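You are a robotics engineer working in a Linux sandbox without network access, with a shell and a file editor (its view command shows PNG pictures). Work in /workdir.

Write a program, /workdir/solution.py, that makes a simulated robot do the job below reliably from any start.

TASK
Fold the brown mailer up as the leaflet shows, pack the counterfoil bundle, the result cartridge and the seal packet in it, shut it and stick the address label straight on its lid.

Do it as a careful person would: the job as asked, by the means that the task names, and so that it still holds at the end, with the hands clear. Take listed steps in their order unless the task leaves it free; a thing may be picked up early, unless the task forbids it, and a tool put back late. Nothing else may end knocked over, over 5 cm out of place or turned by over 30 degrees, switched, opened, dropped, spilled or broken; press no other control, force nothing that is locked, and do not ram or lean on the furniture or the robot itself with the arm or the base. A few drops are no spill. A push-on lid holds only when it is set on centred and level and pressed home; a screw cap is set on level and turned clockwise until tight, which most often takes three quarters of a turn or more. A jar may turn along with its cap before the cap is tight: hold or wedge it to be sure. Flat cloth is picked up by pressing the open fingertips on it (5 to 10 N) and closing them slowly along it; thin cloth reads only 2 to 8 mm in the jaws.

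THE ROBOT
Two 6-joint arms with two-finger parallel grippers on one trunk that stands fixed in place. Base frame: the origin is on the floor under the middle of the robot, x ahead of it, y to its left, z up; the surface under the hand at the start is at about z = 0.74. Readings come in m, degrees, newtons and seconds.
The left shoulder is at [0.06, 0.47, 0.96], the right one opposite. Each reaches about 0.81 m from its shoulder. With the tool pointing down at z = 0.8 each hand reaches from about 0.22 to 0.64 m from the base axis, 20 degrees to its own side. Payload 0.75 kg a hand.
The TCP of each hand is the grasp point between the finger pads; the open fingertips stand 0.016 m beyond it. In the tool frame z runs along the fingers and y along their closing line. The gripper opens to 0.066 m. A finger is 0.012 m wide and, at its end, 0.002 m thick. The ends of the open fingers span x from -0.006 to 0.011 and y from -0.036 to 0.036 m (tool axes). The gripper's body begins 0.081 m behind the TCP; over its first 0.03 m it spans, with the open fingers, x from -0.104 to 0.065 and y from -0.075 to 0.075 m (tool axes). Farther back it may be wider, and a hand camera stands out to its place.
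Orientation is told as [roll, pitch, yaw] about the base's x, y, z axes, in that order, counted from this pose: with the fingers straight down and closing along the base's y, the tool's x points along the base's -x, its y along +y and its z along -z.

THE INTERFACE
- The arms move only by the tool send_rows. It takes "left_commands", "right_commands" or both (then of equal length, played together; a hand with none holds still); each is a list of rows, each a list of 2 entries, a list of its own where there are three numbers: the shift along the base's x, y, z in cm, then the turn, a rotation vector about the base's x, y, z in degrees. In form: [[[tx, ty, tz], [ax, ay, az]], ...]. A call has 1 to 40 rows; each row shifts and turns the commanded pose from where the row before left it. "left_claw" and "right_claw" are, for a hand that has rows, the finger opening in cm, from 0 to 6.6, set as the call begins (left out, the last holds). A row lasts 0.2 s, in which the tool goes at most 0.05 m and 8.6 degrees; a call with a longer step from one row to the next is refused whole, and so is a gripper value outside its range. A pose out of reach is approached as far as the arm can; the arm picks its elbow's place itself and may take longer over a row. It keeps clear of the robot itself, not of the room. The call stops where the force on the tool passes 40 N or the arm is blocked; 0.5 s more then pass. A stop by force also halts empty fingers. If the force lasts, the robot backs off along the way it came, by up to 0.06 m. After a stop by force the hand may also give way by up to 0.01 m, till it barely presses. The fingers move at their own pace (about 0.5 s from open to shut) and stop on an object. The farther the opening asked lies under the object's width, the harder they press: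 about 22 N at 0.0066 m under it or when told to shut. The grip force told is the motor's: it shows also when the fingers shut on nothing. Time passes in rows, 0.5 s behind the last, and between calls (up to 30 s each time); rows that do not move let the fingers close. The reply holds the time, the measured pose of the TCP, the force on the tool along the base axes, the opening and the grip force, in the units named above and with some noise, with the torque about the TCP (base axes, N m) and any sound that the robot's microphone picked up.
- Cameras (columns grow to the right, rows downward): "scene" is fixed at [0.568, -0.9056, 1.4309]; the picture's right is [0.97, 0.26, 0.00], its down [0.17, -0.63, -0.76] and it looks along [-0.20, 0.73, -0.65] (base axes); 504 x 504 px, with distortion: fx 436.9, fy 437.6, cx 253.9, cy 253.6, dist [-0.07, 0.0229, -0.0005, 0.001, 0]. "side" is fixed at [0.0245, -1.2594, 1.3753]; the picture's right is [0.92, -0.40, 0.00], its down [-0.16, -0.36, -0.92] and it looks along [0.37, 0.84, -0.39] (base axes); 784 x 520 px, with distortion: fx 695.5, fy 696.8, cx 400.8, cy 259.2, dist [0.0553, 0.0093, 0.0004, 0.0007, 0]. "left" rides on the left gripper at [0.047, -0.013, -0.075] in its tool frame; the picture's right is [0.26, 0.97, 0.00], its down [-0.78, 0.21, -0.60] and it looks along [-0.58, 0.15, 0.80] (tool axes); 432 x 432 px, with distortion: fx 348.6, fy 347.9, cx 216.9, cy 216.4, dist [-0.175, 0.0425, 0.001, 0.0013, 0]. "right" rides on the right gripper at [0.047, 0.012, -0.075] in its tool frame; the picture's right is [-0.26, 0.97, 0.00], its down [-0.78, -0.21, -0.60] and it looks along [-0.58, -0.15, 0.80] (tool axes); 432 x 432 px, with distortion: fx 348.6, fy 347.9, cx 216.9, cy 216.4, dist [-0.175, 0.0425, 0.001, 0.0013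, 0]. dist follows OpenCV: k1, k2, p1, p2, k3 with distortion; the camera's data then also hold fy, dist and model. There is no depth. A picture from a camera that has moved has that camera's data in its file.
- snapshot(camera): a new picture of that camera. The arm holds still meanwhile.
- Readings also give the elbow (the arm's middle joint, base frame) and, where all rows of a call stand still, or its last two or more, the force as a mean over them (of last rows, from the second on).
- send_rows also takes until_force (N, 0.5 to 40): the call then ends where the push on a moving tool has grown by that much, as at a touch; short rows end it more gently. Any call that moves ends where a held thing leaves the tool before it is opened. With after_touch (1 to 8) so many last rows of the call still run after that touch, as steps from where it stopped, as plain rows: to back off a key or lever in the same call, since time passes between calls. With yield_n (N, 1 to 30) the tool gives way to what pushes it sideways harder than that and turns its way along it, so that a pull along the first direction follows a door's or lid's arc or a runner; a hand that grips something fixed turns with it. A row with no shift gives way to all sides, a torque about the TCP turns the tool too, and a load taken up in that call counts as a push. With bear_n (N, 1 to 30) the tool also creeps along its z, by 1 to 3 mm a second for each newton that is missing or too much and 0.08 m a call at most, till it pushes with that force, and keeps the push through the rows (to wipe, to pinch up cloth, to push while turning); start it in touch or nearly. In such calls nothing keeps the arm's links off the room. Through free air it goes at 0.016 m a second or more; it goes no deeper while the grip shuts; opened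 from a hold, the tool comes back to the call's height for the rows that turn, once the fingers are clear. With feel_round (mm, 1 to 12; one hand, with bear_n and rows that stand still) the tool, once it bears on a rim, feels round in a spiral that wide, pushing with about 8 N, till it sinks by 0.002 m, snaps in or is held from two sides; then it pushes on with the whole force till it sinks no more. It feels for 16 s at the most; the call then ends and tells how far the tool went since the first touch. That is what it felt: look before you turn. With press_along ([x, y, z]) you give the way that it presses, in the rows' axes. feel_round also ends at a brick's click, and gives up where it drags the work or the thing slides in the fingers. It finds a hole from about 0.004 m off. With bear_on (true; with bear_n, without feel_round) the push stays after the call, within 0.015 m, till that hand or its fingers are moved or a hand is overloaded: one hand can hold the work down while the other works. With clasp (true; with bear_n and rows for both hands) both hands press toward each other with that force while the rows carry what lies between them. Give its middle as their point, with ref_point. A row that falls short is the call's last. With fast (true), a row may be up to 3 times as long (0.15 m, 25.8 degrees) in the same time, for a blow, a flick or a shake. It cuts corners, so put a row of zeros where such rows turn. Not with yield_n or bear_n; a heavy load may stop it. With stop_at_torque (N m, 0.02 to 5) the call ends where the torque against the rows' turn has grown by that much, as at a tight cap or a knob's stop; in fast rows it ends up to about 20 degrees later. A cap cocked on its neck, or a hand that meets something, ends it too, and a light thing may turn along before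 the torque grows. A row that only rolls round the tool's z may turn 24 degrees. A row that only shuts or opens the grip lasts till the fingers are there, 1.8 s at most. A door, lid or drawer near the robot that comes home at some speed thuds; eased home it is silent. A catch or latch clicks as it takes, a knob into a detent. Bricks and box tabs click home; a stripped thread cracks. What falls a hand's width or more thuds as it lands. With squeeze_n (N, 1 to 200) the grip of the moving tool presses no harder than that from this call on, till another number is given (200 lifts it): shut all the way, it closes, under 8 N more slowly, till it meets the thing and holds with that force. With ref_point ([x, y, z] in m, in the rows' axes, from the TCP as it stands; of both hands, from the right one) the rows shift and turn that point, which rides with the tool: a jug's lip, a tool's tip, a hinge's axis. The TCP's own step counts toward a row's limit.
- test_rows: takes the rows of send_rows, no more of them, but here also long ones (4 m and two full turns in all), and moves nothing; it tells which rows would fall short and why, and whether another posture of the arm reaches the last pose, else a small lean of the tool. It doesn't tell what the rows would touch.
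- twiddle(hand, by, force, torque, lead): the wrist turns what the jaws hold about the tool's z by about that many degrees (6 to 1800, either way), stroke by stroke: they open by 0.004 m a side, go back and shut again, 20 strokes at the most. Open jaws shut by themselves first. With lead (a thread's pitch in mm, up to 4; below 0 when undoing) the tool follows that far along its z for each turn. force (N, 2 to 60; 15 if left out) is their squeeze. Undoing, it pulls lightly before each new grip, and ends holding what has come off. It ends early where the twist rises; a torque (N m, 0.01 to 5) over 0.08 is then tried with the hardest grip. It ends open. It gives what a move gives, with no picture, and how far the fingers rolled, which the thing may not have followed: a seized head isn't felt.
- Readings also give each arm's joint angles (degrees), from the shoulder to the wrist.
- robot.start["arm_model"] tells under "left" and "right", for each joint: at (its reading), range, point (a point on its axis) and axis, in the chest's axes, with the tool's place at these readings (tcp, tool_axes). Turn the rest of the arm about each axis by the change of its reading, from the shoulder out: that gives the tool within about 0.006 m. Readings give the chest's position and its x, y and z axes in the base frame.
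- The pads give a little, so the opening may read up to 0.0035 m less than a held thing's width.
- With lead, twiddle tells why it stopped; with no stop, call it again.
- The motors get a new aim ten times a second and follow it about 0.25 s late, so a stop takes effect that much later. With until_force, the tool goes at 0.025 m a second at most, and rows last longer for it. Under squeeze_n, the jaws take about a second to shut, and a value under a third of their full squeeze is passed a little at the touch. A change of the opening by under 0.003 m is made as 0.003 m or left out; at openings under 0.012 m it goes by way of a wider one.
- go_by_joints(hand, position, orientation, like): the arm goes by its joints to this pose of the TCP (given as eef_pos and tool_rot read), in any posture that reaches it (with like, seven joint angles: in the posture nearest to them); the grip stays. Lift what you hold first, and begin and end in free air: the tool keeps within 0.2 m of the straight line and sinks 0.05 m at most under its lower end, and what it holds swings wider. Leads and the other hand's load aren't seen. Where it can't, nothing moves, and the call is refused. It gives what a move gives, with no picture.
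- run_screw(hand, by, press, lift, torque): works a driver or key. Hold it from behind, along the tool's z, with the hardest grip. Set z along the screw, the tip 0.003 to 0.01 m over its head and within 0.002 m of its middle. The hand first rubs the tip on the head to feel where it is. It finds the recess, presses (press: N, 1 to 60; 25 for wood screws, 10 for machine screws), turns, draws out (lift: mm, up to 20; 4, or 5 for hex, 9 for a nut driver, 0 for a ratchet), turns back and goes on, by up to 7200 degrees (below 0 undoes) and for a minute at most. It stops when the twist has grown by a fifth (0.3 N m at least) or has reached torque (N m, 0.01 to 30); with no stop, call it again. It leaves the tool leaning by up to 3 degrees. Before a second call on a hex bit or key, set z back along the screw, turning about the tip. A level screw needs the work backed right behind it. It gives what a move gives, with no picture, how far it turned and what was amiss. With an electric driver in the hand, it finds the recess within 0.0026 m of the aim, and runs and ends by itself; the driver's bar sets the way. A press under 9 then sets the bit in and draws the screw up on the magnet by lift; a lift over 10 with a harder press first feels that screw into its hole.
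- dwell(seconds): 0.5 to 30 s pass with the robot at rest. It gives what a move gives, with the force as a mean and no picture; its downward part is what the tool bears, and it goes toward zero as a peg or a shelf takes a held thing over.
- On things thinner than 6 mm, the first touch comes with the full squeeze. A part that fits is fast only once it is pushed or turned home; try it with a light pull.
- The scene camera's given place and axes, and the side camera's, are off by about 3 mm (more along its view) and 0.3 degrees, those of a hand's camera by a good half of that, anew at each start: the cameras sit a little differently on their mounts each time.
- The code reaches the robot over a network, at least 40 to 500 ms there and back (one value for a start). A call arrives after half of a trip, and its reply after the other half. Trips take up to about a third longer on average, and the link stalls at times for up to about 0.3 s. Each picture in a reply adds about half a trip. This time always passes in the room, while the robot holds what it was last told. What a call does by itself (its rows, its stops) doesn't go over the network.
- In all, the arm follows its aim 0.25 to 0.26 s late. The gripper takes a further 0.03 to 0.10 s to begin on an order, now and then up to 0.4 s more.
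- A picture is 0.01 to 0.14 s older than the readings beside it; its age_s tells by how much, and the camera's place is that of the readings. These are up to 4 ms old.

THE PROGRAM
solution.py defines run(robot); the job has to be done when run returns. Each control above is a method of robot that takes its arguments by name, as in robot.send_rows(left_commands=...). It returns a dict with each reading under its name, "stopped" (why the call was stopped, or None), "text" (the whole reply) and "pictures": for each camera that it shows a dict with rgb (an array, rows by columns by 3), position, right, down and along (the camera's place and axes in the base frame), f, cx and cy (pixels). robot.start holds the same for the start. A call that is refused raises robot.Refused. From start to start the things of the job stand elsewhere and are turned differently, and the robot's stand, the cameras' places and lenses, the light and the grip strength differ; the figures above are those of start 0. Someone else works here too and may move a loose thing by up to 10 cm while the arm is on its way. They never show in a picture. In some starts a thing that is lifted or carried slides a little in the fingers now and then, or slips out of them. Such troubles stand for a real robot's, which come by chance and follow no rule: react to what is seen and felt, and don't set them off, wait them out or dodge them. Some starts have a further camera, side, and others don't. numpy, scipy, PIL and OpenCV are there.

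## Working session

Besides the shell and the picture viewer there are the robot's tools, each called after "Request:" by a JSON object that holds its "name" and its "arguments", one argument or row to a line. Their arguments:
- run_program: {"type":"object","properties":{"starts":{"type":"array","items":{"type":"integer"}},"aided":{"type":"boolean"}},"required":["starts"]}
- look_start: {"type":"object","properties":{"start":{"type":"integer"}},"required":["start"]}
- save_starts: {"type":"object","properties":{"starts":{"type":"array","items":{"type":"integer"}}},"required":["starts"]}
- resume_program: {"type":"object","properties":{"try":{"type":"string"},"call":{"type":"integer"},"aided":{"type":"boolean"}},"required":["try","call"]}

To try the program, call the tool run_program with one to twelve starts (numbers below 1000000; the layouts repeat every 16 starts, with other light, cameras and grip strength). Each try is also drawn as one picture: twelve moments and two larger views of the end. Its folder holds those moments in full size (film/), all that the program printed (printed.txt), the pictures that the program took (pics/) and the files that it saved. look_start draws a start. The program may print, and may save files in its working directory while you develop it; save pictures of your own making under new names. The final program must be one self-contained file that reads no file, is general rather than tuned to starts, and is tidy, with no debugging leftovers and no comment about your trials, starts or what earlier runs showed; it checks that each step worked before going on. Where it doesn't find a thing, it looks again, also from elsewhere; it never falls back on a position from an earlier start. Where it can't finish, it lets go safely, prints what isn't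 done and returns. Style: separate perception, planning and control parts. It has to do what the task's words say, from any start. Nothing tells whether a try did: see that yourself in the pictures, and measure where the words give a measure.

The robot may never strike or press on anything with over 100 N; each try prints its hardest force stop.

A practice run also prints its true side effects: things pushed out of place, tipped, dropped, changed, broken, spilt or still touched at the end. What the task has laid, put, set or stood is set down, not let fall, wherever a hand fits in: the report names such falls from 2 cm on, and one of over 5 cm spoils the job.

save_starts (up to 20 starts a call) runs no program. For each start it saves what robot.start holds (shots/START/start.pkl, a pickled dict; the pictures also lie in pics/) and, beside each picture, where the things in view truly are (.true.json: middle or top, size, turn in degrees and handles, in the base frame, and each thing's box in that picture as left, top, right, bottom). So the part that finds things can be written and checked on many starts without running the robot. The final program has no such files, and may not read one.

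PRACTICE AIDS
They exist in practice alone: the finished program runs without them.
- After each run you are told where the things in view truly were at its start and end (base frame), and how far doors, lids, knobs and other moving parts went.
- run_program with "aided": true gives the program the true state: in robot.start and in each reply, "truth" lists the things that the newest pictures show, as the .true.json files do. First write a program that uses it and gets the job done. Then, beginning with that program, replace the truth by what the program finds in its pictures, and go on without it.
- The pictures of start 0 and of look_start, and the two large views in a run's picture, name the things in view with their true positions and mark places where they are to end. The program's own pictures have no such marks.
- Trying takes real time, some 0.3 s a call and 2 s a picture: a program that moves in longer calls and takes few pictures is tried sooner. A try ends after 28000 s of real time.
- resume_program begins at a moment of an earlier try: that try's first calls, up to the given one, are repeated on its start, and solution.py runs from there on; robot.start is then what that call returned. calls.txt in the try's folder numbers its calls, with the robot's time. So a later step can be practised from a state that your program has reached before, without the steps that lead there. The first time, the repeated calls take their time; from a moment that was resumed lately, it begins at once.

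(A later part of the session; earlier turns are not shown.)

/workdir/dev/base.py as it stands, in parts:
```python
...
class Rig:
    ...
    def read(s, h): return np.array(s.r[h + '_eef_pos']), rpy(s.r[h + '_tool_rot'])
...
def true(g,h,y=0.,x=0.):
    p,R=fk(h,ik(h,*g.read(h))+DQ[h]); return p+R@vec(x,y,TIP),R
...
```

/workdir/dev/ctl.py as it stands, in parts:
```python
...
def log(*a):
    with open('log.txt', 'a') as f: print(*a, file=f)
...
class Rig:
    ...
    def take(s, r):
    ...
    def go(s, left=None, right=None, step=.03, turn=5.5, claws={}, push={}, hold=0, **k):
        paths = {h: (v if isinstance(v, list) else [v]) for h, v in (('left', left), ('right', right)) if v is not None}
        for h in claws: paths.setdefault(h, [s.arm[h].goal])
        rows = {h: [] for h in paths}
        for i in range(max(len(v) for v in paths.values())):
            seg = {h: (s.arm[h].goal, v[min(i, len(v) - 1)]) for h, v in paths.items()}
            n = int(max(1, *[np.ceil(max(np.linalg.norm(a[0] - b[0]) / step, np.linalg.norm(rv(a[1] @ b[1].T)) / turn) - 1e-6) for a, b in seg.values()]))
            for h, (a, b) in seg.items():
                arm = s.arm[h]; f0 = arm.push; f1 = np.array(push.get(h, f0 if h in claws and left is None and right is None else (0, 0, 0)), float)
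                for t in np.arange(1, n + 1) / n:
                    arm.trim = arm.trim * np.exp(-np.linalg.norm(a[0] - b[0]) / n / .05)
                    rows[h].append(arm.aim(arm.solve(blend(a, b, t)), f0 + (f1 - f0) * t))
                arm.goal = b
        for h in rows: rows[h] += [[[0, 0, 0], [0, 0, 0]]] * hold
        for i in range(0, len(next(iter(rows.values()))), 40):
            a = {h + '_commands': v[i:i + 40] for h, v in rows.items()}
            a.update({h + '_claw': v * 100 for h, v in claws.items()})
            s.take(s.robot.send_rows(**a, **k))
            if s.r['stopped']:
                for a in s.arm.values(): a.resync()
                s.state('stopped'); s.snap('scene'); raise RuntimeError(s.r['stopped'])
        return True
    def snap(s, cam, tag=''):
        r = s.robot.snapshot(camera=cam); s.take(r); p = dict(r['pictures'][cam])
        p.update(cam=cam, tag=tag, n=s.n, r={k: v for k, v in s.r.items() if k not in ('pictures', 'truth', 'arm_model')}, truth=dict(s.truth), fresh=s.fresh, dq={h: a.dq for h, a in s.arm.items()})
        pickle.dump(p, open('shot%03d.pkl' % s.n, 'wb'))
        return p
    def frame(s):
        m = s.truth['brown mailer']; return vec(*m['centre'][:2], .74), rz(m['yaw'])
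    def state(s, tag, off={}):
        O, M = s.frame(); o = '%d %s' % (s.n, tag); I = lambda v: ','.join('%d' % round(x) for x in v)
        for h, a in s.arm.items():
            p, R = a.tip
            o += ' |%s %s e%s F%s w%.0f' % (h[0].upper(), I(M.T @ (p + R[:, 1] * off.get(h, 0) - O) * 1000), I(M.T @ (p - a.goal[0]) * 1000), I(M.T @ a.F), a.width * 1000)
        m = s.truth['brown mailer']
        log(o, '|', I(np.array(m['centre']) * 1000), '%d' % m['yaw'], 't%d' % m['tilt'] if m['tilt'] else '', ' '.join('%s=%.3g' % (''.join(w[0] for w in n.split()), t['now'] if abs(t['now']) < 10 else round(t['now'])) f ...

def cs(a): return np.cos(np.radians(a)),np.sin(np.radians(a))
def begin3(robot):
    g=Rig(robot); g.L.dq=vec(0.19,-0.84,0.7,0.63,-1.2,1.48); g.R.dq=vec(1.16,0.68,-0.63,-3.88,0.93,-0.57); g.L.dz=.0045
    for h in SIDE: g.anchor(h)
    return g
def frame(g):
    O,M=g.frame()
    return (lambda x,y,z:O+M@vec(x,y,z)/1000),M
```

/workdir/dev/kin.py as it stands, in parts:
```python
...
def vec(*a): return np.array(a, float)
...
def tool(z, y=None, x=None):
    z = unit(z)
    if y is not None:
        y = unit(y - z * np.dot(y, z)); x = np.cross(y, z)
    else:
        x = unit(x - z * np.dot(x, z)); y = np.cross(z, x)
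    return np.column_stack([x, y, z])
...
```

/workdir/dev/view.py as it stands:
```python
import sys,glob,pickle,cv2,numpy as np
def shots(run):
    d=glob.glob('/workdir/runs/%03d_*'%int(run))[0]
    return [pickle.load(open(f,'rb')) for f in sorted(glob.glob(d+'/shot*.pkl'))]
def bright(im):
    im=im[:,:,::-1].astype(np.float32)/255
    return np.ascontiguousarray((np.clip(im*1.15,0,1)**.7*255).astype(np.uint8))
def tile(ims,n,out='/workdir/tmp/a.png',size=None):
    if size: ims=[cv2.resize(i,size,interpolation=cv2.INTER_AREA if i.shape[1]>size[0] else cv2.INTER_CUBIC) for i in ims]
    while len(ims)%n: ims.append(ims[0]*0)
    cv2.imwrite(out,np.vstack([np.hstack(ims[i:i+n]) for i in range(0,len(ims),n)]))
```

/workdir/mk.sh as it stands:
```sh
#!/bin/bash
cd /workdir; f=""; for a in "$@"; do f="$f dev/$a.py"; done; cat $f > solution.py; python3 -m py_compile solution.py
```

```bash
cd /workdir && cat > dev/e7.py <<'E'
def run(robot):
    g=begin3(robot); W,M=frame(g)
    RL=M@tool(vec(1,0,-1),x=vec(0,-1,0))
    RR=M@tool(vec(-.7,0,-1),x=vec(0,-1,0)); yf=-.0335*np.sign(RR[2,1])
    st=lambda t:g.state(t,{'right':yf})
    F=lambda x,y,z:(W(x,y,z)-RR[:,1]*yf,RR)
    Y=-76
    g.go(left=(W(-55,20,60),RL),right=F(139,Y,80),claws={'left':0})
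    g.go(left=(W(-55,20,15),RL),right=F(139,Y,15),step=.015); g.snap('scene')
    g.go(left=(W(-55,20,3),RL),right=F(139,Y,0),step=.004)
    g.go(left=g.L.goal,push={'left':(0,0,-22)},hold=2); st('down')
    P={'right':M@vec(-9,0,0)}
    g.go(right=F(133,Y,.5),step=.003,push=P); st('in')
    for a in (6,12,20,28):
        g.go(right=F(85+48*cs(a)[0],Y,1+48*cs(a)[1]),step=.006,push={'right':M@vec(-9+a/5,0,0)}); st('arc')
    g.go(right=F(145,Y,25)); st('off')
    g.go(right=F(140,Y,2),step=.008)
    def tip(a,L=48,d=9):
        c,s=cs(a); b=max(a,55); return F(85+L*c+1.5*s-d*cs(b)[0],Y,max(2,1.5+L*s-1.5*c-d*cs(b)[1]))
    g.go(right=[tip(a) for a in (8,16,28,40,55)],step=.008); st('55')
    a0=55
    for a1 in (90,110,130,150,165):
        g.go(right=[tip(a,d=12) for a in np.linspace(a0,a1,7)],step=.012); st('arc %d'%a1)
        if a1==130: g.snap('scene'); g.snap('right')
        g.go(right=[tip(a,d=12) for a in np.linspace(a1,35,7)],step=.02); st('back')
E
./mk.sh kin ctl e7
```

```text
(no output)
```

Request:
{"name": "run_program", "arguments": {
  "starts": [3],
  "aided": true
}}

```text
start 3: the program crashed; ended at 10 s after 8 calls; force stops 1, the hardest at 40 N; side effects: returns box is still touched; picture: runs/013_start3/film.png
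truly, at the start (base frame, m): brown mailer middle [0.337, -0.001, 0.741], turned -89.0 degrees; counterfoil bundle middle [0.413, 0.277, 0.748], turned 15.0 degrees; brown mailer inside top [0.341, -0.001, 0.743], turned -89.0 degrees; result cartridge middle [0.472, 0.382, 0.748], turned -10.0 degrees; seal packet middle [0.528, 0.241, 0.748], turned 38.0 degrees; address label middle [0.43, -0.353, 0.815], turned -99.0 degrees; brown mailer left inner wall middle [0.334, 0.191, 0.741], turned to -0.0 degrees (shut 90.0, open 0.0); brown mailer right front ear middle [0.255, -0.11, 0.741], turned to -0.0 degrees (shut 90.0, open 0.0); brown mailer front wall middle [0.253, -0.002, 0.741], turned to -0.0 degrees (shut 90.0, open 0.0); brown mailer right outer wall middle [0.338, -0.122, 0.741], turned to -0.0 degrees (shut 90.0, open 0.0); brown mailer left wall top middle [0.335, 0.156, 0.741], turned to -0.0 degrees (shut 90.0, open 0.0); brown mailer right wall top middle [0.338, -0.158, 0.741], turned to -0.0 degrees (shut 90.0, open 0.0); brown mailer right inner wall middle [0.339, -0.193, 0.741], turned to -0.0 degrees (shut 90.0, open 0.0); brown mailer right back ear middle [0.42, -0.108, 0.741], turned to 0.0 degrees (shut 90.0, open 0.0); brown mailer left outer wall middle [0.335, 0.12, 0.741], turned to -0.0 degrees (shut 90.0, open 0.0); brown mailer left back ear middle [0.418, 0.107, 0.741], turned to 0.0 degrees (shut 90.0, open 0.0)
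truly, at the end (base frame, m): brown mailer middle [0.337, -0.002, 0.741], turned -89.0 degrees; counterfoil bundle middle [0.413, 0.277, 0.748], turned 15.0 degrees; brown mailer inside top [0.341, -0.002, 0.743], turned -89.0 degrees; result cartridge middle [0.472, 0.382, 0.748], turned -10.0 degrees; seal packet middle [0.528, 0.241, 0.748], turned 38.0 degrees; address label middle [0.43, -0.353, 0.815], turned -99.0 degrees; brown mailer right front ear middle [0.256, -0.111, 0.742], turned to 0.0 degrees (shut 90.0, open 0.0); brown mailer left outer wall middle [0.335, 0.119, 0.742], turned to 0.0 degrees (shut 90.0, open 0.0); brown mailer left back ear middle [0.418, 0.107, 0.742], turned to 0.0 degrees (shut 90.0, open 0.0); brown mailer right outer wall middle [0.339, -0.123, 0.742], turned to 0.1 degrees (shut 90.0, open 0.0); brown mailer right wall top middle [0.339, -0.159, 0.742], turned to -0.0 degrees (shut 90.0, open 0.0); brown mailer back wall middle [0.421, -0.001, 0.742], turned to 0.0 degrees (shut 90.0, open 0.0); brown mailer left wall top middle [0.335, 0.155, 0.742], turned to 0.0 degrees (shut 90.0, open 0.0); brown mailer right inner wall middle [0.34, -0.194, 0.742], turned to -0.0 degrees (shut 90.0, open 0.0); brown mailer left front ear middle [0.253, 0.105, 0.742], turned to 0.0 degrees (shut 90.0, open 0.0); brown mailer left inner wall middle [0.334, 0.19, 0.742], turned to -0.0 degrees (shut 90.0, open 0.0)
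truly, parts that move: brown mailer left inner wall turns from 90 (shut) to 0 (open) degrees: -0 at the start, -0 to -0 on the way, -0 at the end; brown mailer right front ear turns from 90 (shut) to 0 (open) degrees: -0 at the start, -0 to -0 on the way, 0 at the end; brown mailer front wall turns from 90 (shut) to 0 (open) degrees: -0 at the start, -0 to -0 on the way, -0 at the end; brown mailer right outer wall turns from 90 (shut) to 0 (open) degrees: -0 at the start, -0 to 0.1 on the way, 0.1 at the end; brown mailer left wall top turns from 90 (shut) to 0 (open) degrees: -0 at the start, -0 to -0 on the way, 0 at the end; brown mailer right wall top turns from 90 (shut) to 0 (open) degrees: -0 at the start, -0 to -0 on the way, -0 at the end; brown mailer right inner wall turns from 90 (shut) to 0 (open) degrees: -0 at the start, -0 to -0 on the way, -0 at the end; brown mailer right back ear turns from 90 (shut) to 0 (open) degrees: 0 at the start, 0 to 0 on the way, 0 at the end
Traceback (most recent call last):
  File "solution.py", line 162, in run
    g.go(left=g.L.goal,push={'left':(0,0,-22)},hold=2); st('down')
    ~~~~^^^^^^^^^^^^^^^^^^^^^^^^^^^^^^^^^^^^^^^^^^^^^^
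  File "solution.py", line 127, in go
    s.state('stopped'); s.snap('scene'); raise RuntimeError(s.r['stopped'])
                                         ^^^^^^^^^^^^^^^^^^^^^^^^^^^^^^^^^^
RuntimeError: stopped in row 3 (left hand): the force on the tool passed its limit at 40 N (the readings are from after the stop); the commanded pose is now the measured one
```

```bash
cd /workdir && ./lg
```

```text
   !! 7 ['stopped in row 3 (left hand): the force on the tool passed its limit at 40 N (the readings are from after the stop); the commanded pose is now the measured one']
7 stopped |L -57,20,2 e0,0,0 F-3,-1,22 w0 |R 113,-75,20 e0,0,0 F10,-7,15 w66 | 337,-2,741 -89  
```

```bash
cd /workdir && python3 - <<'E'
s=open('dev/ctl.py').read()
s=s.replace("""            for h, (a, b) in seg.items():
                arm = s.arm[h]; f0""","""            n = int(max(n, *[np.ceil(np.linalg.norm(s.arm[h].push - push.get(h, (0, 0, 0))) / 4) for h in seg]))
            for h, (a, b) in seg.items():
                arm = s.arm[h]; f0""")
open('dev/ctl.py','w').write(s)
E
sed -i 's/(0,0,-22)/(0,0,-18)/' dev/e7.py; ./mk.sh kin ctl e7
```

```text
(no output)
```

Request:
{"name": "run_program", "arguments": {
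  "starts": [3],
  "aided": true
}}

```text
start 3: the program ran to its end; ended at 40 s after 27 calls; force stops 0; side effects: returns box is still touched; picture: runs/014_start3/film.png
truly, at the start (base frame, m): brown mailer middle [0.337, -0.001, 0.741], turned -89.0 degrees; counterfoil bundle middle [0.413, 0.277, 0.748], turned 15.0 degrees; brown mailer inside top [0.341, -0.001, 0.743], turned -89.0 degrees; result cartridge middle [0.472, 0.382, 0.748], turned -10.0 degrees; seal packet middle [0.528, 0.241, 0.748], turned 38.0 degrees; address label middle [0.43, -0.353, 0.815], turned -99.0 degrees; brown mailer left inner wall middle [0.334, 0.191, 0.741], turned to -0.0 degrees (shut 90.0, open 0.0); brown mailer right front ear middle [0.255, -0.11, 0.741], turned to -0.0 degrees (shut 90.0, open 0.0); brown mailer front wall middle [0.253, -0.002, 0.741], turned to -0.0 degrees (shut 90.0, open 0.0); brown mailer right outer wall middle [0.338, -0.122, 0.741], turned to -0.0 degrees (shut 90.0, open 0.0); brown mailer left wall top middle [0.335, 0.156, 0.741], turned to -0.0 degrees (shut 90.0, open 0.0); brown mailer right wall top middle [0.338, -0.158, 0.741], turned to -0.0 degrees (shut 90.0, open 0.0); brown mailer right inner wall middle [0.339, -0.193, 0.741], turned to -0.0 degrees (shut 90.0, open 0.0); brown mailer right back ear middle [0.42, -0.108, 0.741], turned to 0.0 degrees (shut 90.0, open 0.0); brown mailer left outer wall middle [0.335, 0.12, 0.741], turned to -0.0 degrees (shut 90.0, open 0.0); brown mailer left back ear middle [0.418, 0.107, 0.741], turned to 0.0 degrees (shut 90.0, open 0.0)
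truly, at the end (base frame, m): brown mailer middle [0.337, -0.002, 0.741], turned -89.0 degrees; counterfoil bundle middle [0.413, 0.277, 0.748], turned 15.0 degrees; brown mailer inside top [0.341, -0.002, 0.743], turned -89.0 degrees; result cartridge middle [0.472, 0.382, 0.748], turned -10.0 degrees; seal packet middle [0.528, 0.241, 0.748], turned 38.0 degrees; address label middle [0.43, -0.353, 0.815], turned -99.0 degrees; brown mailer right front ear middle [0.255, -0.11, 0.742], turned to 0.5 degrees (shut 90.0, open 0.0); brown mailer left outer wall middle [0.335, 0.119, 0.742], turned to 0.1 degrees (shut 90.0, open 0.0); brown mailer left back ear middle [0.418, 0.106, 0.742], turned to 0.1 degrees (shut 90.0, open 0.0); brown mailer right outer wall middle [0.338, -0.123, 0.742], turned to 0.0 degrees (shut 90.0, open 0.0); brown mailer back wall middle [0.421, -0.001, 0.742], turned to 0.0 degrees (shut 90.0, open 0.0); brown mailer left wall top middle [0.335, 0.155, 0.742], turned to 0.0 degrees (shut 90.0, open 0.0); brown mailer right wall top middle [0.338, -0.159, 0.742], turned to -0.0 degrees (shut 90.0, open 0.0); brown mailer front wall middle [0.253, -0.003, 0.742], turned to 0.0 degrees (shut 90.0, open 0.0); brown mailer left front ear middle [0.253, 0.105, 0.742], turned to 0.0 degrees (shut 90.0, open 0.0); brown mailer right inner wall middle [0.339, -0.194, 0.742], turned to -0.0 degrees (shut 90.0, open 0.0)
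truly, parts that move: brown mailer left inner wall turns from 90 (shut) to 0 (open) degrees: -0 at the start, -0 to -0 on the way, -0 at the end; brown mailer right front ear turns from 90 (shut) to 0 (open) degrees: -0 at the start, -0 to 4.5 on the way, 0.5 at the end; brown mailer front wall turns from 90 (shut) to 0 (open) degrees: -0 at the start, -0 to -0 on the way, 0 at the end; brown mailer right outer wall turns from 90 (shut) to 0 (open) degrees: -0 at the start, -0 to -0 on the way, 0 at the end; brown mailer left wall top turns from 90 (shut) to 0 (open) degrees: -0 at the start, -0 to -0 on the way, 0 at the end; brown mailer right wall top turns from 90 (shut) to 0 (open) degrees: -0 at the start, -0 to -0 on the way, -0 at the end; brown mailer right inner wall turns from 90 (shut) to 0 (open) degrees: -0 at the start, -0 to -0 on the way, -0 at the end; brown mailer right back ear turns from 90 (shut) to 0 (open) degrees: 0 at the start, 0 to 0 on the way, 0 at the end
```

```bash
cd /workdir && ./lg
```

```text
7 down |L -56,21,2 e0,1,-1 F-3,-1,21 w0 |R 139,-75,1 e1,1,1 F9,-6,13 w66 | 337,-2,741 -89  
8 in |L -56,21,2 e0,1,-1 F-2,0,23 w0 |R 132,-75,1 e0,1,1 F11,-4,3 w66 | 337,-2,741 -89  
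9 arc |L -56,21,2 e0,1,-1 F-4,-1,24 w0 |R 132,-74,5 e0,2,-1 F7,3,-3 w66 | 337,-2,741 -89  rfe=4.5
10 arc |L -56,21,2 e0,1,-1 F-3,-1,23 w0 |R 126,-77,13 e-5,-1,3 F0,1,-4 w66 | 337,-2,741 -89  rfe=0.6
11 arc |L -56,21,2 e0,1,-1 F-4,-1,22 w0 |R 125,-76,20 e-4,0,2 F0,0,-4 w66 | 337,-2,741 -89  rfe=0.6
12 arc |L -56,21,2 e0,1,-1 F-3,0,22 w0 |R 124,-75,25 e-2,1,1 F0,0,-5 w66 | 337,-2,741 -89  rfe=0.6
13 off |L -56,21,2 e0,1,-1 F-2,1,22 w0 |R 145,-76,25 e1,0,-1 F-4,3,-4 w66 | 337,-2,741 -89  rfe=0.6
15 55 |L -56,21,2 e0,1,-1 F-3,-1,22 w0 |R 109,-76,32 e1,0,-1 F-1,1,-3 w66 | 337,-2,741 -89  rfe=0.5
16 arc 90 |L -56,21,2 e0,1,-1 F-2,0,22 w0 |R 86,-76,36 e1,0,-2 F3,-3,2 w66 | 337,-2,741 -89  rfe=0.5
17 back |L -56,21,2 e0,1,-1 F-2,1,20 w0 |R 119,-77,18 e2,-1,0 F-1,0,2 w66 | 337,-2,741 -89  rfe=0.5
18 arc 110 |L -56,21,2 e0,1,-1 F-1,-1,23 w0 |R 75,-76,35 e1,0,0 F4,-2,3 w66 | 337,-2,741 -89  rfe=0.5
19 back |L -56,21,2 e0,1,-1 F-2,-1,22 w0 |R 119,-76,17 e2,0,-1 F-1,0,2 w66 | 337,-2,741 -89  rfe=0.5
20 arc 130 |L -56,21,2 e0,1,-1 F-1,-1,22 w0 |R 63,-76,30 e1,0,0 F3,-2,1 w66 | 337,-2,741 -89  rfe=0.5
23 back |L -56,21,2 e0,1,-1 F2,1,18 w0 |R 118,-76,18 e1,0,0 F-1,1,1 w66 | 337,-2,741 -89  rfe=0.5
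24 arc 150 |L -56,20,2 e0,0,-1 F1,0,19 w0 |R 56,-76,20 e2,0,-1 F4,-2,2 w66 | 337,-2,741 -89  rfe=0.5
25 back |L -56,20,2 e0,0,-1 F0,0,18 w0 |R 119,-78,18 e2,-2,0 F0,1,1 w66 | 337,-2,741 -89  rfe=0.5
26 arc 165 |L -56,20,2 e0,0,-1 F1,-1,19 w0 |R 51,-76,11 e2,0,-1 F3,-2,3 w66 | 337,-2,741 -89  rfe=0.5
27 back |L -56,20,2 e0,0,-1 F0,-1,19 w0 |R 118,-77,17 e1,-1,0 F0,1,2 w66 | 337,-2,741 -89  rfe=0.5
```

```bash
cd /workdir && cat > dev/e7.py <<'E'
def run(robot):
    g=begin3(robot); W,M=frame(g)
    RL=M@tool(vec(1,0,-1),x=vec(0,-1,0))
    g.go(left=(W(-55,20,60),RL),claws={'left':0})
    g.go(left=(W(-55,20,15),RL),step=.015); g.snap('scene')
    g.go(left=(W(-55,20,3),RL),step=.004)
    g.go(left=g.L.goal,push={'left':(0,0,-14)},hold=2)
    for Y,name,N,phi in ((76,'right back ear',4,20),(76,'right back ear',8,20),(76,'right back ear',8,8),(-76,'right front ear',4,35),(-76,'right front ear',8,35)):
        if g.truth[name]['now']>3: continue
        RR=M@tool(vec(-cs(phi)[1],0,-cs(phi)[0]),x=vec(0,-1,0)); yf=-.0335*np.sign(RR[2,1])
        st=lambda t:g.state(t,{'right':yf})
        F=lambda x,y,z:(W(x,y,z)-RR[:,1]*yf,RR)
        g.go(right=F(139,Y,30)); g.go(right=F(139,Y,0),step=.006); g.snap('right'); st('down %s'%((Y,N,phi),))
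        P={'right':M@vec(-N,0,0)}
        g.go(right=F(133,Y,0),step=.003,push=P); st('in')
        g.go(right=F(85+48*cs(30)[0],Y,1+48*cs(30)[1]),step=.03,push=P); st('arc')
        g.go(right=F(145,Y,25)); st('off')
    RR=M@tool(vec(-.7,0,-1),x=vec(0,-1,0))
    def tip(a,L=48,d=9):
        c,s=cs(a); b=max(a,55); return F(85+L*c+1.5*s-d*cs(b)[0],Y,max(1,1.5+L*s-1.5*c-d*cs(b)[1]))
    for Y,name in ((76,'right back ear'),(-76,'right front ear')):
        if g.truth[name]['now']<3: continue
        g.go(right=F(140,Y,30)); g.go(right=F(140,Y,1),step=.008)
        g.go(right=[tip(a) for a in (8,16,28,40,55)],step=.008); st('55')
        a0=55
        for a1 in (90,110,130,150,165):
            g.go(right=[tip(a,d=12) for a in np.linspace(a0,a1,7)],step=.012); st('arc %d'%a1)
            if a1==130: g.snap('scene'); g.snap('right')
            g.go(right=[tip(a,d=12) for a in np.linspace(a1,35,7)],step=.02); st('back')
        break
E
./mk.sh kin ctl e7
```

```text
(no output)
```

Request:
{"name": "run_program", "arguments": {
  "starts": [3],
  "aided": true
}}

```text
start 3: the program ran to its end; ended at 66 s after 52 calls; force stops 0; side effects: returns box is still touched; picture: runs/015_start3/film.png
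truly, at the start (base frame, m): brown mailer middle [0.337, -0.001, 0.741], turned -89.0 degrees; counterfoil bundle middle [0.413, 0.277, 0.748], turned 15.0 degrees; brown mailer inside top [0.341, -0.001, 0.743], turned -89.0 degrees; result cartridge middle [0.472, 0.382, 0.748], turned -10.0 degrees; seal packet middle [0.528, 0.241, 0.748], turned 38.0 degrees; address label middle [0.43, -0.353, 0.815], turned -99.0 degrees; brown mailer left inner wall middle [0.334, 0.191, 0.741], turned to -0.0 degrees (shut 90.0, open 0.0); brown mailer right front ear middle [0.255, -0.11, 0.741], turned to -0.0 degrees (shut 90.0, open 0.0); brown mailer front wall middle [0.253, -0.002, 0.741], turned to -0.0 degrees (shut 90.0, open 0.0); brown mailer right outer wall middle [0.338, -0.122, 0.741], turned to -0.0 degrees (shut 90.0, open 0.0); brown mailer left wall top middle [0.335, 0.156, 0.741], turned to -0.0 degrees (shut 90.0, open 0.0); brown mailer right wall top middle [0.338, -0.158, 0.741], turned to -0.0 degrees (shut 90.0, open 0.0); brown mailer right inner wall middle [0.339, -0.193, 0.741], turned to -0.0 degrees (shut 90.0, open 0.0); brown mailer right back ear middle [0.42, -0.108, 0.741], turned to 0.0 degrees (shut 90.0, open 0.0); brown mailer left outer wall middle [0.335, 0.12, 0.741], turned to -0.0 degrees (shut 90.0, open 0.0); brown mailer left back ear middle [0.418, 0.107, 0.741], turned to 0.0 degrees (shut 90.0, open 0.0)
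truly, at the end (base frame, m): brown mailer middle [0.339, -0.001, 0.741], turned -88.0 degrees; counterfoil bundle middle [0.413, 0.277, 0.748], turned 15.0 degrees; brown mailer inside top [0.343, -0.001, 0.743], turned -88.0 degrees; result cartridge middle [0.472, 0.382, 0.748], turned -10.0 degrees; seal packet middle [0.528, 0.241, 0.748], turned 38.0 degrees; address label middle [0.43, -0.353, 0.815], turned -99.0 degrees; brown mailer right back ear middle [0.424, -0.086, 0.764], turned to 84.7 degrees (shut 90.0, open 0.0); brown mailer left outer wall middle [0.335, 0.12, 0.742], turned to 0.5 degrees (shut 90.0, open 0.0); brown mailer left back ear middle [0.418, 0.109, 0.742], turned to 0.6 degrees (shut 90.0, open 0.0); brown mailer back wall middle [0.423, 0.001, 0.741], turned to 0.0 degrees (shut 90.0, open 0.0); brown mailer left wall top middle [0.334, 0.156, 0.742], turned to -0.0 degrees (shut 90.0, open 0.0); brown mailer right outer wall middle [0.342, -0.122, 0.742], turned to 0.1 degrees (shut 90.0, open 0.0); brown mailer right lid wing middle [0.508, -0.097, 0.742], turned to 0.0 degrees (shut 90.0, open 0.0); brown mailer right wall top middle [0.343, -0.158, 0.742], turned to -0.0 degrees (shut 90.0, open 0.0); brown mailer left front ear middle [0.253, 0.104, 0.742], turned to 0.5 degrees (shut 90.0, open 0.0); brown mailer left inner wall middle [0.333, 0.191, 0.742], turned to -0.0 degrees (shut 90.0, open 0.0)
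truly, parts that move: brown mailer left inner wall turns from 90 (shut) to 0 (open) degrees: -0 at the start, -0 to -0 on the way, -0 at the end; brown mailer right front ear turns from 90 (shut) to 0 (open) degrees: -0 at the start, -0 to 0.4 on the way, 0.1 at the end; brown mailer front wall turns from 90 (shut) to 0 (open) degrees: -0 at the start, -0 to 0.1 on the way, 0 at the end; brown mailer right outer wall turns from 90 (shut) to 0 (open) degrees: -0 at the start, -0 to 0.2 on the way, 0.1 at the end; brown mailer left wall top turns from 90 (shut) to 0 (open) degrees: -0 at the start, -0 to -0 on the way, -0 at the end; brown mailer right wall top turns from 90 (shut) to 0 (open) degrees: -0 at the start, -0 to -0 on the way, -0 at the end; brown mailer right inner wall turns from 90 (shut) to 0 (open) degrees: -0 at the start, -0 to -0 on the way, -0 at the end; brown mailer right back ear turns from 90 (shut) to 0 (open) degrees: 0 at the start, 0 to 165 on the way, 84.7 at the end
```

```bash
cd /workdir && ./lg | sed 's/|L[^|]*//'
```

```text
10 down (76, 4, 20) |R 138,75,0 e0,-1,0 F1,1,4 w66 | 337,-2,741 -89  
11 in |R 133,75,0 e1,-1,0 F5,-5,2 w66 | 337,-2,741 -89  
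12 arc |R 120,73,29 e-6,-3,4 F-1,1,-3 w66 | 337,-2,741 -89  rbe=0.3
13 off |R 147,76,26 e3,0,0 F-3,5,-3 w66 | 337,-2,741 -89  rbe=0.3
16 down (76, 8, 20) |R 139,73,0 e1,-3,0 F5,-5,8 w66 | 337,-2,741 -89  rbe=0.3
17 in |R 132,75,0 e0,0,0 F9,-5,1 w66 | 338,-2,741 -89  
18 arc |R 115,71,30 e-10,-4,5 F0,0,-4 w66 | 338,-2,741 -89  
19 off |R 144,76,24 e0,1,-1 F-4,6,-4 w66 | 338,-2,741 -89  
22 down (76, 8, 8) |R 139,73,-1 e1,-2,-1 F1,0,4 w66 | 338,-2,741 -89  
23 in |R 133,73,1 e-1,0,1 F10,-5,2 w66 | 338,-2,742 -88  
24 arc |R 122,72,29 e-6,0,4 F0,1,-2 w66 | 339,-1,741 -88  lbe=0.6 lfe=0.5 low=0.6 rbe=7.6
25 off |R 148,72,25 e2,0,0 F-5,6,-2 w66 | 339,-1,741 -88  lbe=0.6 lfe=0.5 low=0.6 rbe=7.6
28 down (-76, 4, 35) |R 138,-80,1 e1,0,1 F8,-5,10 w66 | 339,-1,741 -88  lbe=0.6 lfe=0.5 low=0.6
29 in |R 132,-79,1 e1,1,1 F9,-4,8 w66 | 339,-1,741 -88  lbe=0.6 lfe=0.5 low=0.6
30 arc |R 121,-79,27 e-4,1,2 F0,0,-3 w66 | 339,-1,741 -88  lbe=0.6 lfe=0.5 low=0.6 rfe=0.4
31 off |R 144,-78,25 e0,3,0 F-4,4,-4 w66 | 339,-1,741 -88  lbe=0.6 lfe=0.5 low=0.6 rfe=0.4
34 down (-76, 8, 35) |R 137,-79,1 e-1,1,1 F5,-4,9 w66 | 339,-1,741 -88  lbe=0.6 lfe=0.5 low=0.6 rfe=0.4
35 in |R 132,-78,1 e1,2,1 F13,-6,7 w66 | 339,-1,741 -88  lbe=0.6 lfe=0.5 low=0.6
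36 arc |R 119,-79,29 e-6,1,5 F-1,0,-3 w66 | 339,-1,741 -88  lbe=0.6 lfe=0.5 low=0.5
37 off |R 145,-81,25 e1,-1,0 F-3,3,-3 w66 | 339,-1,741 -88  lbe=0.6 lfe=0.5 low=0.5
40 55 |R 114,74,31 e4,2,-2 F-1,1,-4 w66 | 339,-1,741 -88  lbe=0.6 lfe=0.5 low=0.5 rbe=51
41 arc 90 |R 92,74,36 e4,2,-2 F4,-5,2 w66 | 339,-1,741 -88  lbe=0.6 lfe=0.5 low=0.5 rbe=84
42 back |R 121,71,17 e1,-1,-1 F-1,1,2 w66 | 339,-1,741 -88  lbe=0.6 lfe=0.5 low=0.5 rbe=41
43 arc 110 |R 78,74,35 e3,2,-1 F5,-5,2 w66 | 339,-1,741 -88  lbe=0.6 lfe=0.5 low=0.5 rbe=106
44 back |R 120,71,15 e1,0,-3 F0,0,2 w66 | 339,-1,741 -88  lbe=0.6 lfe=0.5 low=0.5 rbe=53
45 arc 130 |R 67,74,28 e2,1,-2 F5,-4,2 w66 | 339,-1,741 -88  lbe=0.6 lfe=0.5 low=0.5 rbe=128
48 back |R 121,72,17 e1,0,-1 F-1,0,2 w66 | 339,-1,741 -88  lbe=0.6 lfe=0.5 low=0.5 rbe=66
49 arc 150 |R 58,75,19 e2,2,-1 F5,-5,2 w66 | 339,-1,741 -88  lbe=0.6 lfe=0.5 low=0.5 rbe=150
50 back |R 120,71,17 e1,0,-1 F-1,0,2 w66 | 339,-1,741 -88  lbe=0.6 lfe=0.5 low=0.5 rbe=76
51 arc 165 |R 54,74,12 e2,1,-1 F5,-4,3 w66 | 339,-1,741 -88  lbe=0.6 lfe=0.5 low=0.5 rbe=165
52 back |R 121,71,18 e2,0,0 F0,1,2 w66 | 339,-1,741 -88  lbe=0.6 lfe=0.5 low=0.5 rbe=85
```

```bash
cd /workdir
cat > dev/e8.py <<'E'
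def run(robot):
    g=begin3(robot); W,M=frame(g)
    RL=M@tool(vec(1,0,-1),x=vec(0,-1,0))
    g.go(left=(W(-55,76,60),RL),claws={'left':0})
    g.go(left=(W(-55,76,15),RL),step=.015); g.snap('scene')
    g.go(left=(W(-55,76,3),RL),step=.004)
    g.go(left=g.L.goal,push={'left':(0,0,-14)},hold=2)
    Y=76; name='right back ear'
    for phi in (0,6,12,20,35):
      RR=M@tool(vec(-cs(phi)[1],0,-cs(phi)[0]),x=vec(0,-1,0)); yf=-.033*np.sign(RR[:,1]@M@vec(-1,0,0))
      F=lambda x,y,z:(W(x,y,z)-RR[:,1]*yf,RR)
      def rd():
        O,M=g.frame(); p,R=g.R.tip; p=M.T@(p+R[:,1]*yf-O)*1000; f=M.T@g.R.F
        return '[x%.1f z%.1f h%.1f F%d,%d]'%(p[0],p[2],48*cs(g.truth[name]['now'])[1],f[0],f[2])
      g.go(right=F(139,Y,30))
      if phi==0: g.snap('right')
      for N,D in ((2,0),(2,4),(5,4),(9,4)):
        W,M=frame(g)
        g.go(right=[F(139,Y,8),F(138,Y,0)],step=.006); o=rd()
        g.go(right=F(133,Y,0),step=.003,push={'right':M@vec(-N-D,0,-D)}); o+=rd()
        P={'right':M@vec(-N,0,0)}
        g.go(right=F(133,Y,6),step=.003,push=P); o+=rd()
        g.take(robot.dwell(seconds=2)); o+=rd()
        log(phi,N,D,o)
        if g.truth[name]['now']>12: return
E
./mk.sh kin ctl e8
```

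```text
(no output)
```

Request:
{"name": "run_program", "arguments": {
  "starts": [3],
  "aided": true
}}

```text
start 3: the program ran to its end; ended at 103 s after 68 calls; force stops 0; side effects: returns box back is still touched; returns box right back ear is still touched; picture: runs/016_start3/film.png
truly, at the start (base frame, m): brown mailer middle [0.337, -0.001, 0.741], turned -89.0 degrees; counterfoil bundle middle [0.413, 0.277, 0.748], turned 15.0 degrees; brown mailer inside top [0.341, -0.001, 0.743], turned -89.0 degrees; result cartridge middle [0.472, 0.382, 0.748], turned -10.0 degrees; seal packet middle [0.528, 0.241, 0.748], turned 38.0 degrees; address label middle [0.43, -0.353, 0.815], turned -99.0 degrees; brown mailer left inner wall middle [0.334, 0.191, 0.741], turned to -0.0 degrees (shut 90.0, open 0.0); brown mailer right front ear middle [0.255, -0.11, 0.741], turned to -0.0 degrees (shut 90.0, open 0.0); brown mailer front wall middle [0.253, -0.002, 0.741], turned to -0.0 degrees (shut 90.0, open 0.0); brown mailer right outer wall middle [0.338, -0.122, 0.741], turned to -0.0 degrees (shut 90.0, open 0.0); brown mailer left wall top middle [0.335, 0.156, 0.741], turned to -0.0 degrees (shut 90.0, open 0.0); brown mailer right wall top middle [0.338, -0.158, 0.741], turned to -0.0 degrees (shut 90.0, open 0.0); brown mailer right inner wall middle [0.339, -0.193, 0.741], turned to -0.0 degrees (shut 90.0, open 0.0); brown mailer right back ear middle [0.42, -0.108, 0.741], turned to 0.0 degrees (shut 90.0, open 0.0); brown mailer left outer wall middle [0.335, 0.12, 0.741], turned to -0.0 degrees (shut 90.0, open 0.0); brown mailer left back ear middle [0.418, 0.107, 0.741], turned to 0.0 degrees (shut 90.0,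 open 0.0)
truly, at the end (base frame, m): brown mailer middle [0.339, -0.003, 0.742], turned -88.0 degrees; counterfoil bundle middle [0.413, 0.277, 0.748], turned 15.0 degrees; brown mailer inside top [0.343, -0.003, 0.743], turned -88.0 degrees; result cartridge middle [0.472, 0.382, 0.748], turned -10.0 degrees; seal packet middle [0.528, 0.241, 0.748], turned 38.0 degrees; address label middle [0.43, -0.353, 0.815], turned -99.0 degrees; brown mailer right back ear middle [0.425, -0.107, 0.746], turned to 12.1 degrees (shut 90.0, open 0.0); brown mailer left back ear middle [0.418, 0.107, 0.742], turned to 0.0 degrees (shut 90.0, open 0.0); brown mailer back wall middle [0.423, 0.0, 0.741], turned to -0.0 degrees (shut 90.0, open 0.0); brown mailer right outer wall middle [0.343, -0.124, 0.742], turned to -0.0 degrees (shut 90.0, open 0.0); brown mailer right lid wing middle [0.509, -0.098, 0.742], turned to 0.1 degrees (shut 90.0, open 0.0); brown mailer left lid wing middle [0.502, 0.103, 0.742], turned to 0.1 degrees (shut 90.0, open 0.0); brown mailer left outer wall middle [0.335, 0.118, 0.742], turned to 0.0 degrees (shut 90.0, open 0.0); brown mailer right wall top middle [0.345, -0.16, 0.742], turned to -0.0 degrees (shut 90.0, open 0.0); brown mailer lid middle [0.506, 0.003, 0.741], turned to 0.0 degrees (shut 90.0, open 0.0); brown mailer left wall top middle [0.334, 0.154, 0.742], turned to -0.0 degrees (shut 90.0, open 0.0)
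truly, parts that move: brown mailer left inner wall turns from 90 (shut) to 0 (open) degrees: -0 at the start, -0 to -0 on the way, -0 at the end; brown mailer right front ear turns from 90 (shut) to 0 (open) degrees: -0 at the start, -0 to -0 on the way, -0 at the end; brown mailer front wall turns from 90 (shut) to 0 (open) degrees: -0 at the start, -0 to -0 on the way, -0 at the end; brown mailer right outer wall turns from 90 (shut) to 0 (open) degrees: -0 at the start, -0 to -0 on the way, -0 at the end; brown mailer left wall top turns from 90 (shut) to 0 (open) degrees: -0 at the start, -0 to -0 on the way, -0 at the end; brown mailer right wall top turns from 90 (shut) to 0 (open) degrees: -0 at the start, -0 to -0 on the way, -0 at the end; brown mailer right inner wall turns from 90 (shut) to 0 (open) degrees: -0 at the start, -0 to -0 on the way, 0 at the end; brown mailer right back ear turns from 90 (shut) to 0 (open) degrees: 0 at the start, 0 to 12.1 on the way, 12.1 at the end
```

```bash
cd /workdir && ./lg | grep -v '!!'
```

```text
0 2 0 [x138.4 z2.3 h0.0 F6,6][x133.9 z2.1 h0.0 F3,2][x128.9 z8.4 h0.0 F-1,-3][x128.6 z8.9 h0.0 F0,-3]
0 2 4 [x137.8 z2.1 h0.0 F7,7][x132.6 z2.1 h-0.0 F7,7][x127.6 z8.4 h0.0 F0,-4][x127.7 z8.4 h0.0 F0,-3]
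0 5 4 [x137.1 z2.4 h0.0 F7,7][x132.9 z1.9 h0.2 F14,10][x123.9 z7.6 h1.2 F0,-3][x122.1 z7.9 h1.2 F-1,-3]
0 9 4 [x138.3 z2.1 h1.2 F8,7][x132.2 z1.8 h1.2 F16,8][x132.0 z5.5 h4.6 F6,-3][x132.0 z5.5 h4.6 F5,-4]
6 2 0 [x139.6 z-0.5 h0.4 F5,4][x132.6 z-0.6 h0.0 F4,2][x132.2 z5.6 h6.1 F-1,-3][x132.2 z5.8 h6.3 F0,-4]
6 2 4 [x138.0 z-0.6 h0.0 F6,4][x134.3 z-0.5 h0.0 F7,4][x132.2 z5.8 h6.0 F0,-4][x132.1 z6.3 h6.4 F0,-4]
6 5 4 [x137.8 z1.0 h0.0 F2,2][x132.1 z-0.5 h0.1 F11,8][x132.2 z5.0 h5.4 F2,-4][x132.2 z5.1 h5.6 F2,-4]
6 9 4 [x138.0 z-0.4 h0.0 F3,1][x131.7 z-0.3 h-0.0 F14,6][x131.7 z3.6 h4.0 F6,-4][x130.7 z4.0 h4.5 F6,-4]
12 2 0 [x138.6 z-0.3 h0.3 F4,2][x132.9 z-0.4 h0.0 F6,3][x132.5 z5.4 h5.5 F0,-4][x132.5 z5.4 h5.5 F0,-4]
12 2 4 [x138.8 z-0.3 h2.2 F4,4][x136.1 z-0.2 h2.2 F8,7][x132.1 z5.1 h7.2 F0,-4][x132.1 z5.3 h7.3 F1,-4]
12 5 4 [x138.0 z-0.3 h1.5 F4,5][x132.5 z-0.2 h1.5 F9,6][x132.0 z6.2 h7.8 F1,-3][x132.0 z6.4 h8.0 F1,-4]
12 9 4 [x138.2 z-0.3 h1.3 F4,3][x132.1 z-0.1 h1.2 F10,5][x131.9 z5.6 h6.9 F6,-3][x131.8 z5.8 h7.2 F6,-4]
20 2 0 [x139.7 z0.2 h2.7 F2,2][x132.4 z-0.0 h2.6 F3,1][x132.0 z7.1 h9.2 F0,-4][x131.9 z7.2 h9.2 F0,-4]
20 2 4 [x139.3 z0.2 h4.3 F3,3][x136.8 z-0.1 h4.3 F9,9][x131.6 z7.5 h9.9 F-1,-4][x131.5 z7.7 h10.1 F-1,-4]
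```

```bash
cd /workdir
cat dev/flatfit.py; cat > tmp/lay.py <<'E'
import json,glob,cv2,numpy as np,sys
sys.path.insert(0,'/workdir/dev')
from view import tile
HALF=[(0,277),(55,277),(64,274.5),(70.5,268),(73,259),(73,217),(77,216),(78,209.5),(133,190),(133,162),(126,150),(117,139),(105,129.5),(92,123),(80,120),(85,114),(106,114),(133,98),(133,58),(129,54),(133,51.5),(155,51.5),(156,48),(223.5,46),(223.5,-46),(156,-48),(155,-51.5),(133,-51.5),(129,-54),(133,-58),(133,-98),(106,-114),(85,-114),(85,-116.5),(11,-116.5),(8,-109),(0,-106)]
P=np.array(HALF+[(-x,y) for x,y in HALF[::-1]])/1000
ims=[]
def px(p): return np.int32(np.stack([190-p[:,1]*310,250-p[:,0]*310],-1))
for s in range(16):
    T={}
    for f in glob.glob('/workdir/shots/%d/pics/*.true.json'%s):
        for t in json.load(open(f))['things']: T[t['name']]=t
    im=np.full((260,380,3),255,np.uint8)
    def put(t,Q,c):
        a=np.radians(t['yaw']); R=np.array([[np.cos(a),-np.sin(a)],[np.sin(a),np.cos(a)]]); cv2.fillPoly(im,[px(Q@R.T+t['centre'][:2])],c)
    put(T['brown mailer'],P,(120,170,210))
    for n,c in (('counterfoil bundle',(200,150,255)),('result cartridge',(200,50,0)),('seal packet',(0,170,0)),('label feeder',(60,60,60)),('address label',(0,0,255))):
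        if n in T: put(T[n],np.array([(-1,-1),(1,-1),(1,1),(-1,1)])*T[n]['size'][:2]/2,c)
        elif n=='label feeder' and 'address label' in T: put(T['address label'],np.array([(-1,-1),(1,-1),(1,1),(-1,1)])*.06+[0,.045],(130,130,130))
    cv2.line(im,*px(np.array([[.172,-.6],[.172,.6]])).tolist(),(0,0,0))
    for y in (-.47,.47): c=px(np.array([[.06,y]]))[0].tolist(); cv2.circle(im,c,5,(0,0,0)); cv2.circle(im,c,int(.59*310),(180,180,180))
    cv2.putText(im,str(s),(5,20),0,.7,(0,0,0),2); cv2.rectangle(im,(0,0),(379,259),(0,0,0)); ims.append(im)
tile(ims,4)
E
python3 tmp/lay.py
```

```text
import sys; sys.path.insert(0,'/workdir/dev')
from base import *
from view import *
from scipy.optimize import least_squares
from scipy.ndimage import map_coordinates, gaussian_filter1d
HALF=np.array([(0,277),(55,277),(64,274.5),(70.5,268),(73,259),(73,217),(77,216),(78,209.5),(133,190),(133,162),(126,150),(117,139),(105,129.5),(92,123),(80,120),(85,114),(106,114),(133,98),(133,58),(129,54),(133,51.5),(155,51.5),(156,48),(223.5,46),(223.5,-46),(156,-48),(155,-51.5),(133,-51.5),(129,-54),(133,-58),(133,-98),(106,-114),(85,-114),(85,-116.5),(11,-116.5),(8,-109),(0,-106)])/1000
OUT=np.vstack([HALF,HALF[::-1]*[-1,1]])
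def samples(poly,ds=.004):
    P=[];N=[]
    for a,b in zip(poly,np.roll(poly,-1,0)):
        L=np.linalg.norm(b-a)
        if L<.007: continue
        t=(b-a)/L; n=int(L/ds)
        for k in range(n): P.append(a+t*L*(k+.5)/n); N.append([-t[1],t[0]])
    return np.array(P),np.array(N)
def fit(p,M,yaw,z=.743):
    P,N=samples(OUT); Rm=rz(yaw)
    P=np.c_[P,P[:,0]*0]@Rm.T+[M[0],M[1],z]; N=np.c_[N,N[:,0]*0]@Rm.T
    im=cv2.GaussianBlur(p['rgb'].astype(np.float32),(0,0),.8)
    ch=im[...,0]-im[...,2]; lum=im.mean(2)
    c,R=cam_pose(p)
    for W in (36,24,12,6,4):
        d=(P-c)@R; ok=(d[:,2]>.02)&(np.hypot(d[:,0],d[:,1])<1.05*d[:,2])
        u=proj_cam(p,d); T=np.cross(N,[0,0,1]); t=proj_cam(p,(P+T*1e-4-c)@R)-u; n=np.c_[t[:,1],-t[:,0]]; n/=np.linalg.norm(n,axis=1)[:,None]
        n*=np.sign(((proj_cam(p,(P+N*1e-4-c)@R)-u)*n).sum(1))[:,None]
        H,Wd=lum.shape
        ok&=(u[:,0]>3)&(u[:,0]<Wd-4)&(u[:,1]>3)&(u[:,1]<H-4)
        k=np.arange(-W-4,W+4.01,.5); q=u[ok,None]+n[ok,None]*k[None,:,None]
        v=map_coordinates(ch,[q[...,1],q[...,0]],order=1,mode='nearest'); l=map_coordinates(lum,[q[...,1],q[...,0]],order=1,mode='nearest')
        gr=-gaussian_filter1d(v,1.5,order=1,axis=1)
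        gr[np.roll(l,-8,1)<.45*np.roll(l,8,1)]*=.2
        gr[:,:8]=0; gr[:,-8:]=0
        j=gr.argmax(1); i=np.arange(len(j)); g=gr[i,j]; a,b=gr[i,j-1],gr[i,j+1]
        off=k[j]+.25*(a-b)/np.minimum(a+b-2*g,-1e-6); good=g>2.5
        tg=(u[ok]+n[ok]*off[:,None])[good]; nn=n[ok][good]; PP=P[ok][good]
        def res(x): return ((proj_cam(p,(PP-c-x[:3]*.001)@(from_rv(x[3:])@R))-tg)*nn).sum(1)
        r=least_squares(res,np.zeros(6),loss='cauchy',f_scale=W/8)
        c=c+r.x[:3]*.001; R=from_rv(r.x[3:])@R
    J=r.jac; sd=np.sqrt(np.diag(np.linalg.inv(J.T@J)))
    return c,R,np.median(abs(r.fun)),good.sum(),sd
if __name__=='__main__':
    S=[s for s in shots(5) if s['tag']=='cal']; m=S[0]['truth']['brown mailer']
    X,Y=np.meshgrid(np.arange(0,.235,.00025),np.arange(.28,-.12,-.00025)); acc=[];D=[]
    for s in S:
        c,R,e,n,sd=fit(s,m['centre'],m['yaw']); c0,C0=cam_pose(s); h=s['cam']
        p0=np.array(s['r'][h+'_eef_pos']); T0=rpy(s['r'][h+'_tool_rot']); dR=R@C0.T; p=c+dR@(p0-c0)
        print(h[0],'%.2f %3d'%(e,n),'dTCP',np.round((p-p0)*1000,1),'dR',np.round(rv(dR),1),'tool',np.round(T0.T@rv(dR),1),'sd %.1f'%sd[:3].max(),np.delete(s['r'][h+'_joint angles'],2).round())
        D.append((h,np.delete(s['r'][h+'_joint angles'],2),p0,T0,p,dR@T0,e,sd))
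        if e<.4:
          for sg in (1,-1):
            P=np.stack([X*sg,Y,X*0],-1)@rz(m['yaw']).T+[*m['centre'][:2],.743]; d=(P-c)@R; uv=proj_cam(s,d).astype(np.float32)
            im=cv2.remap(s['rgb'],uv[...,0],uv[...,1],cv2.INTER_CUBIC).astype(np.float32)
            w=(cv2.blur(im.mean(2),(25,25))>75)*(d[...,2]>.05)*(np.hypot(d[...,0],d[...,1])<d[...,2])/np.linalg.norm(d,axis=2)**6
            w=cv2.erode(w,np.ones((21,21)))
            if not acc: acc=[im*0,w*0]
            acc[0]+=im*w[...,None]; acc[1]+=w
    pickle.dump(D,open('/workdir/tmp/cal5.pkl','wb'))
    im=np.ascontiguousarray((acc[0]/(acc[1][...,None]+1e-9)).astype(np.uint8)[...,::-1])
    for x,y in HALF: cv2.circle(im,(int(x/.00025),int((.28-y)/.00025)),2,(0,0,255),-1)
    cv2.imwrite('/workdir/tmp/a.png',im)
```

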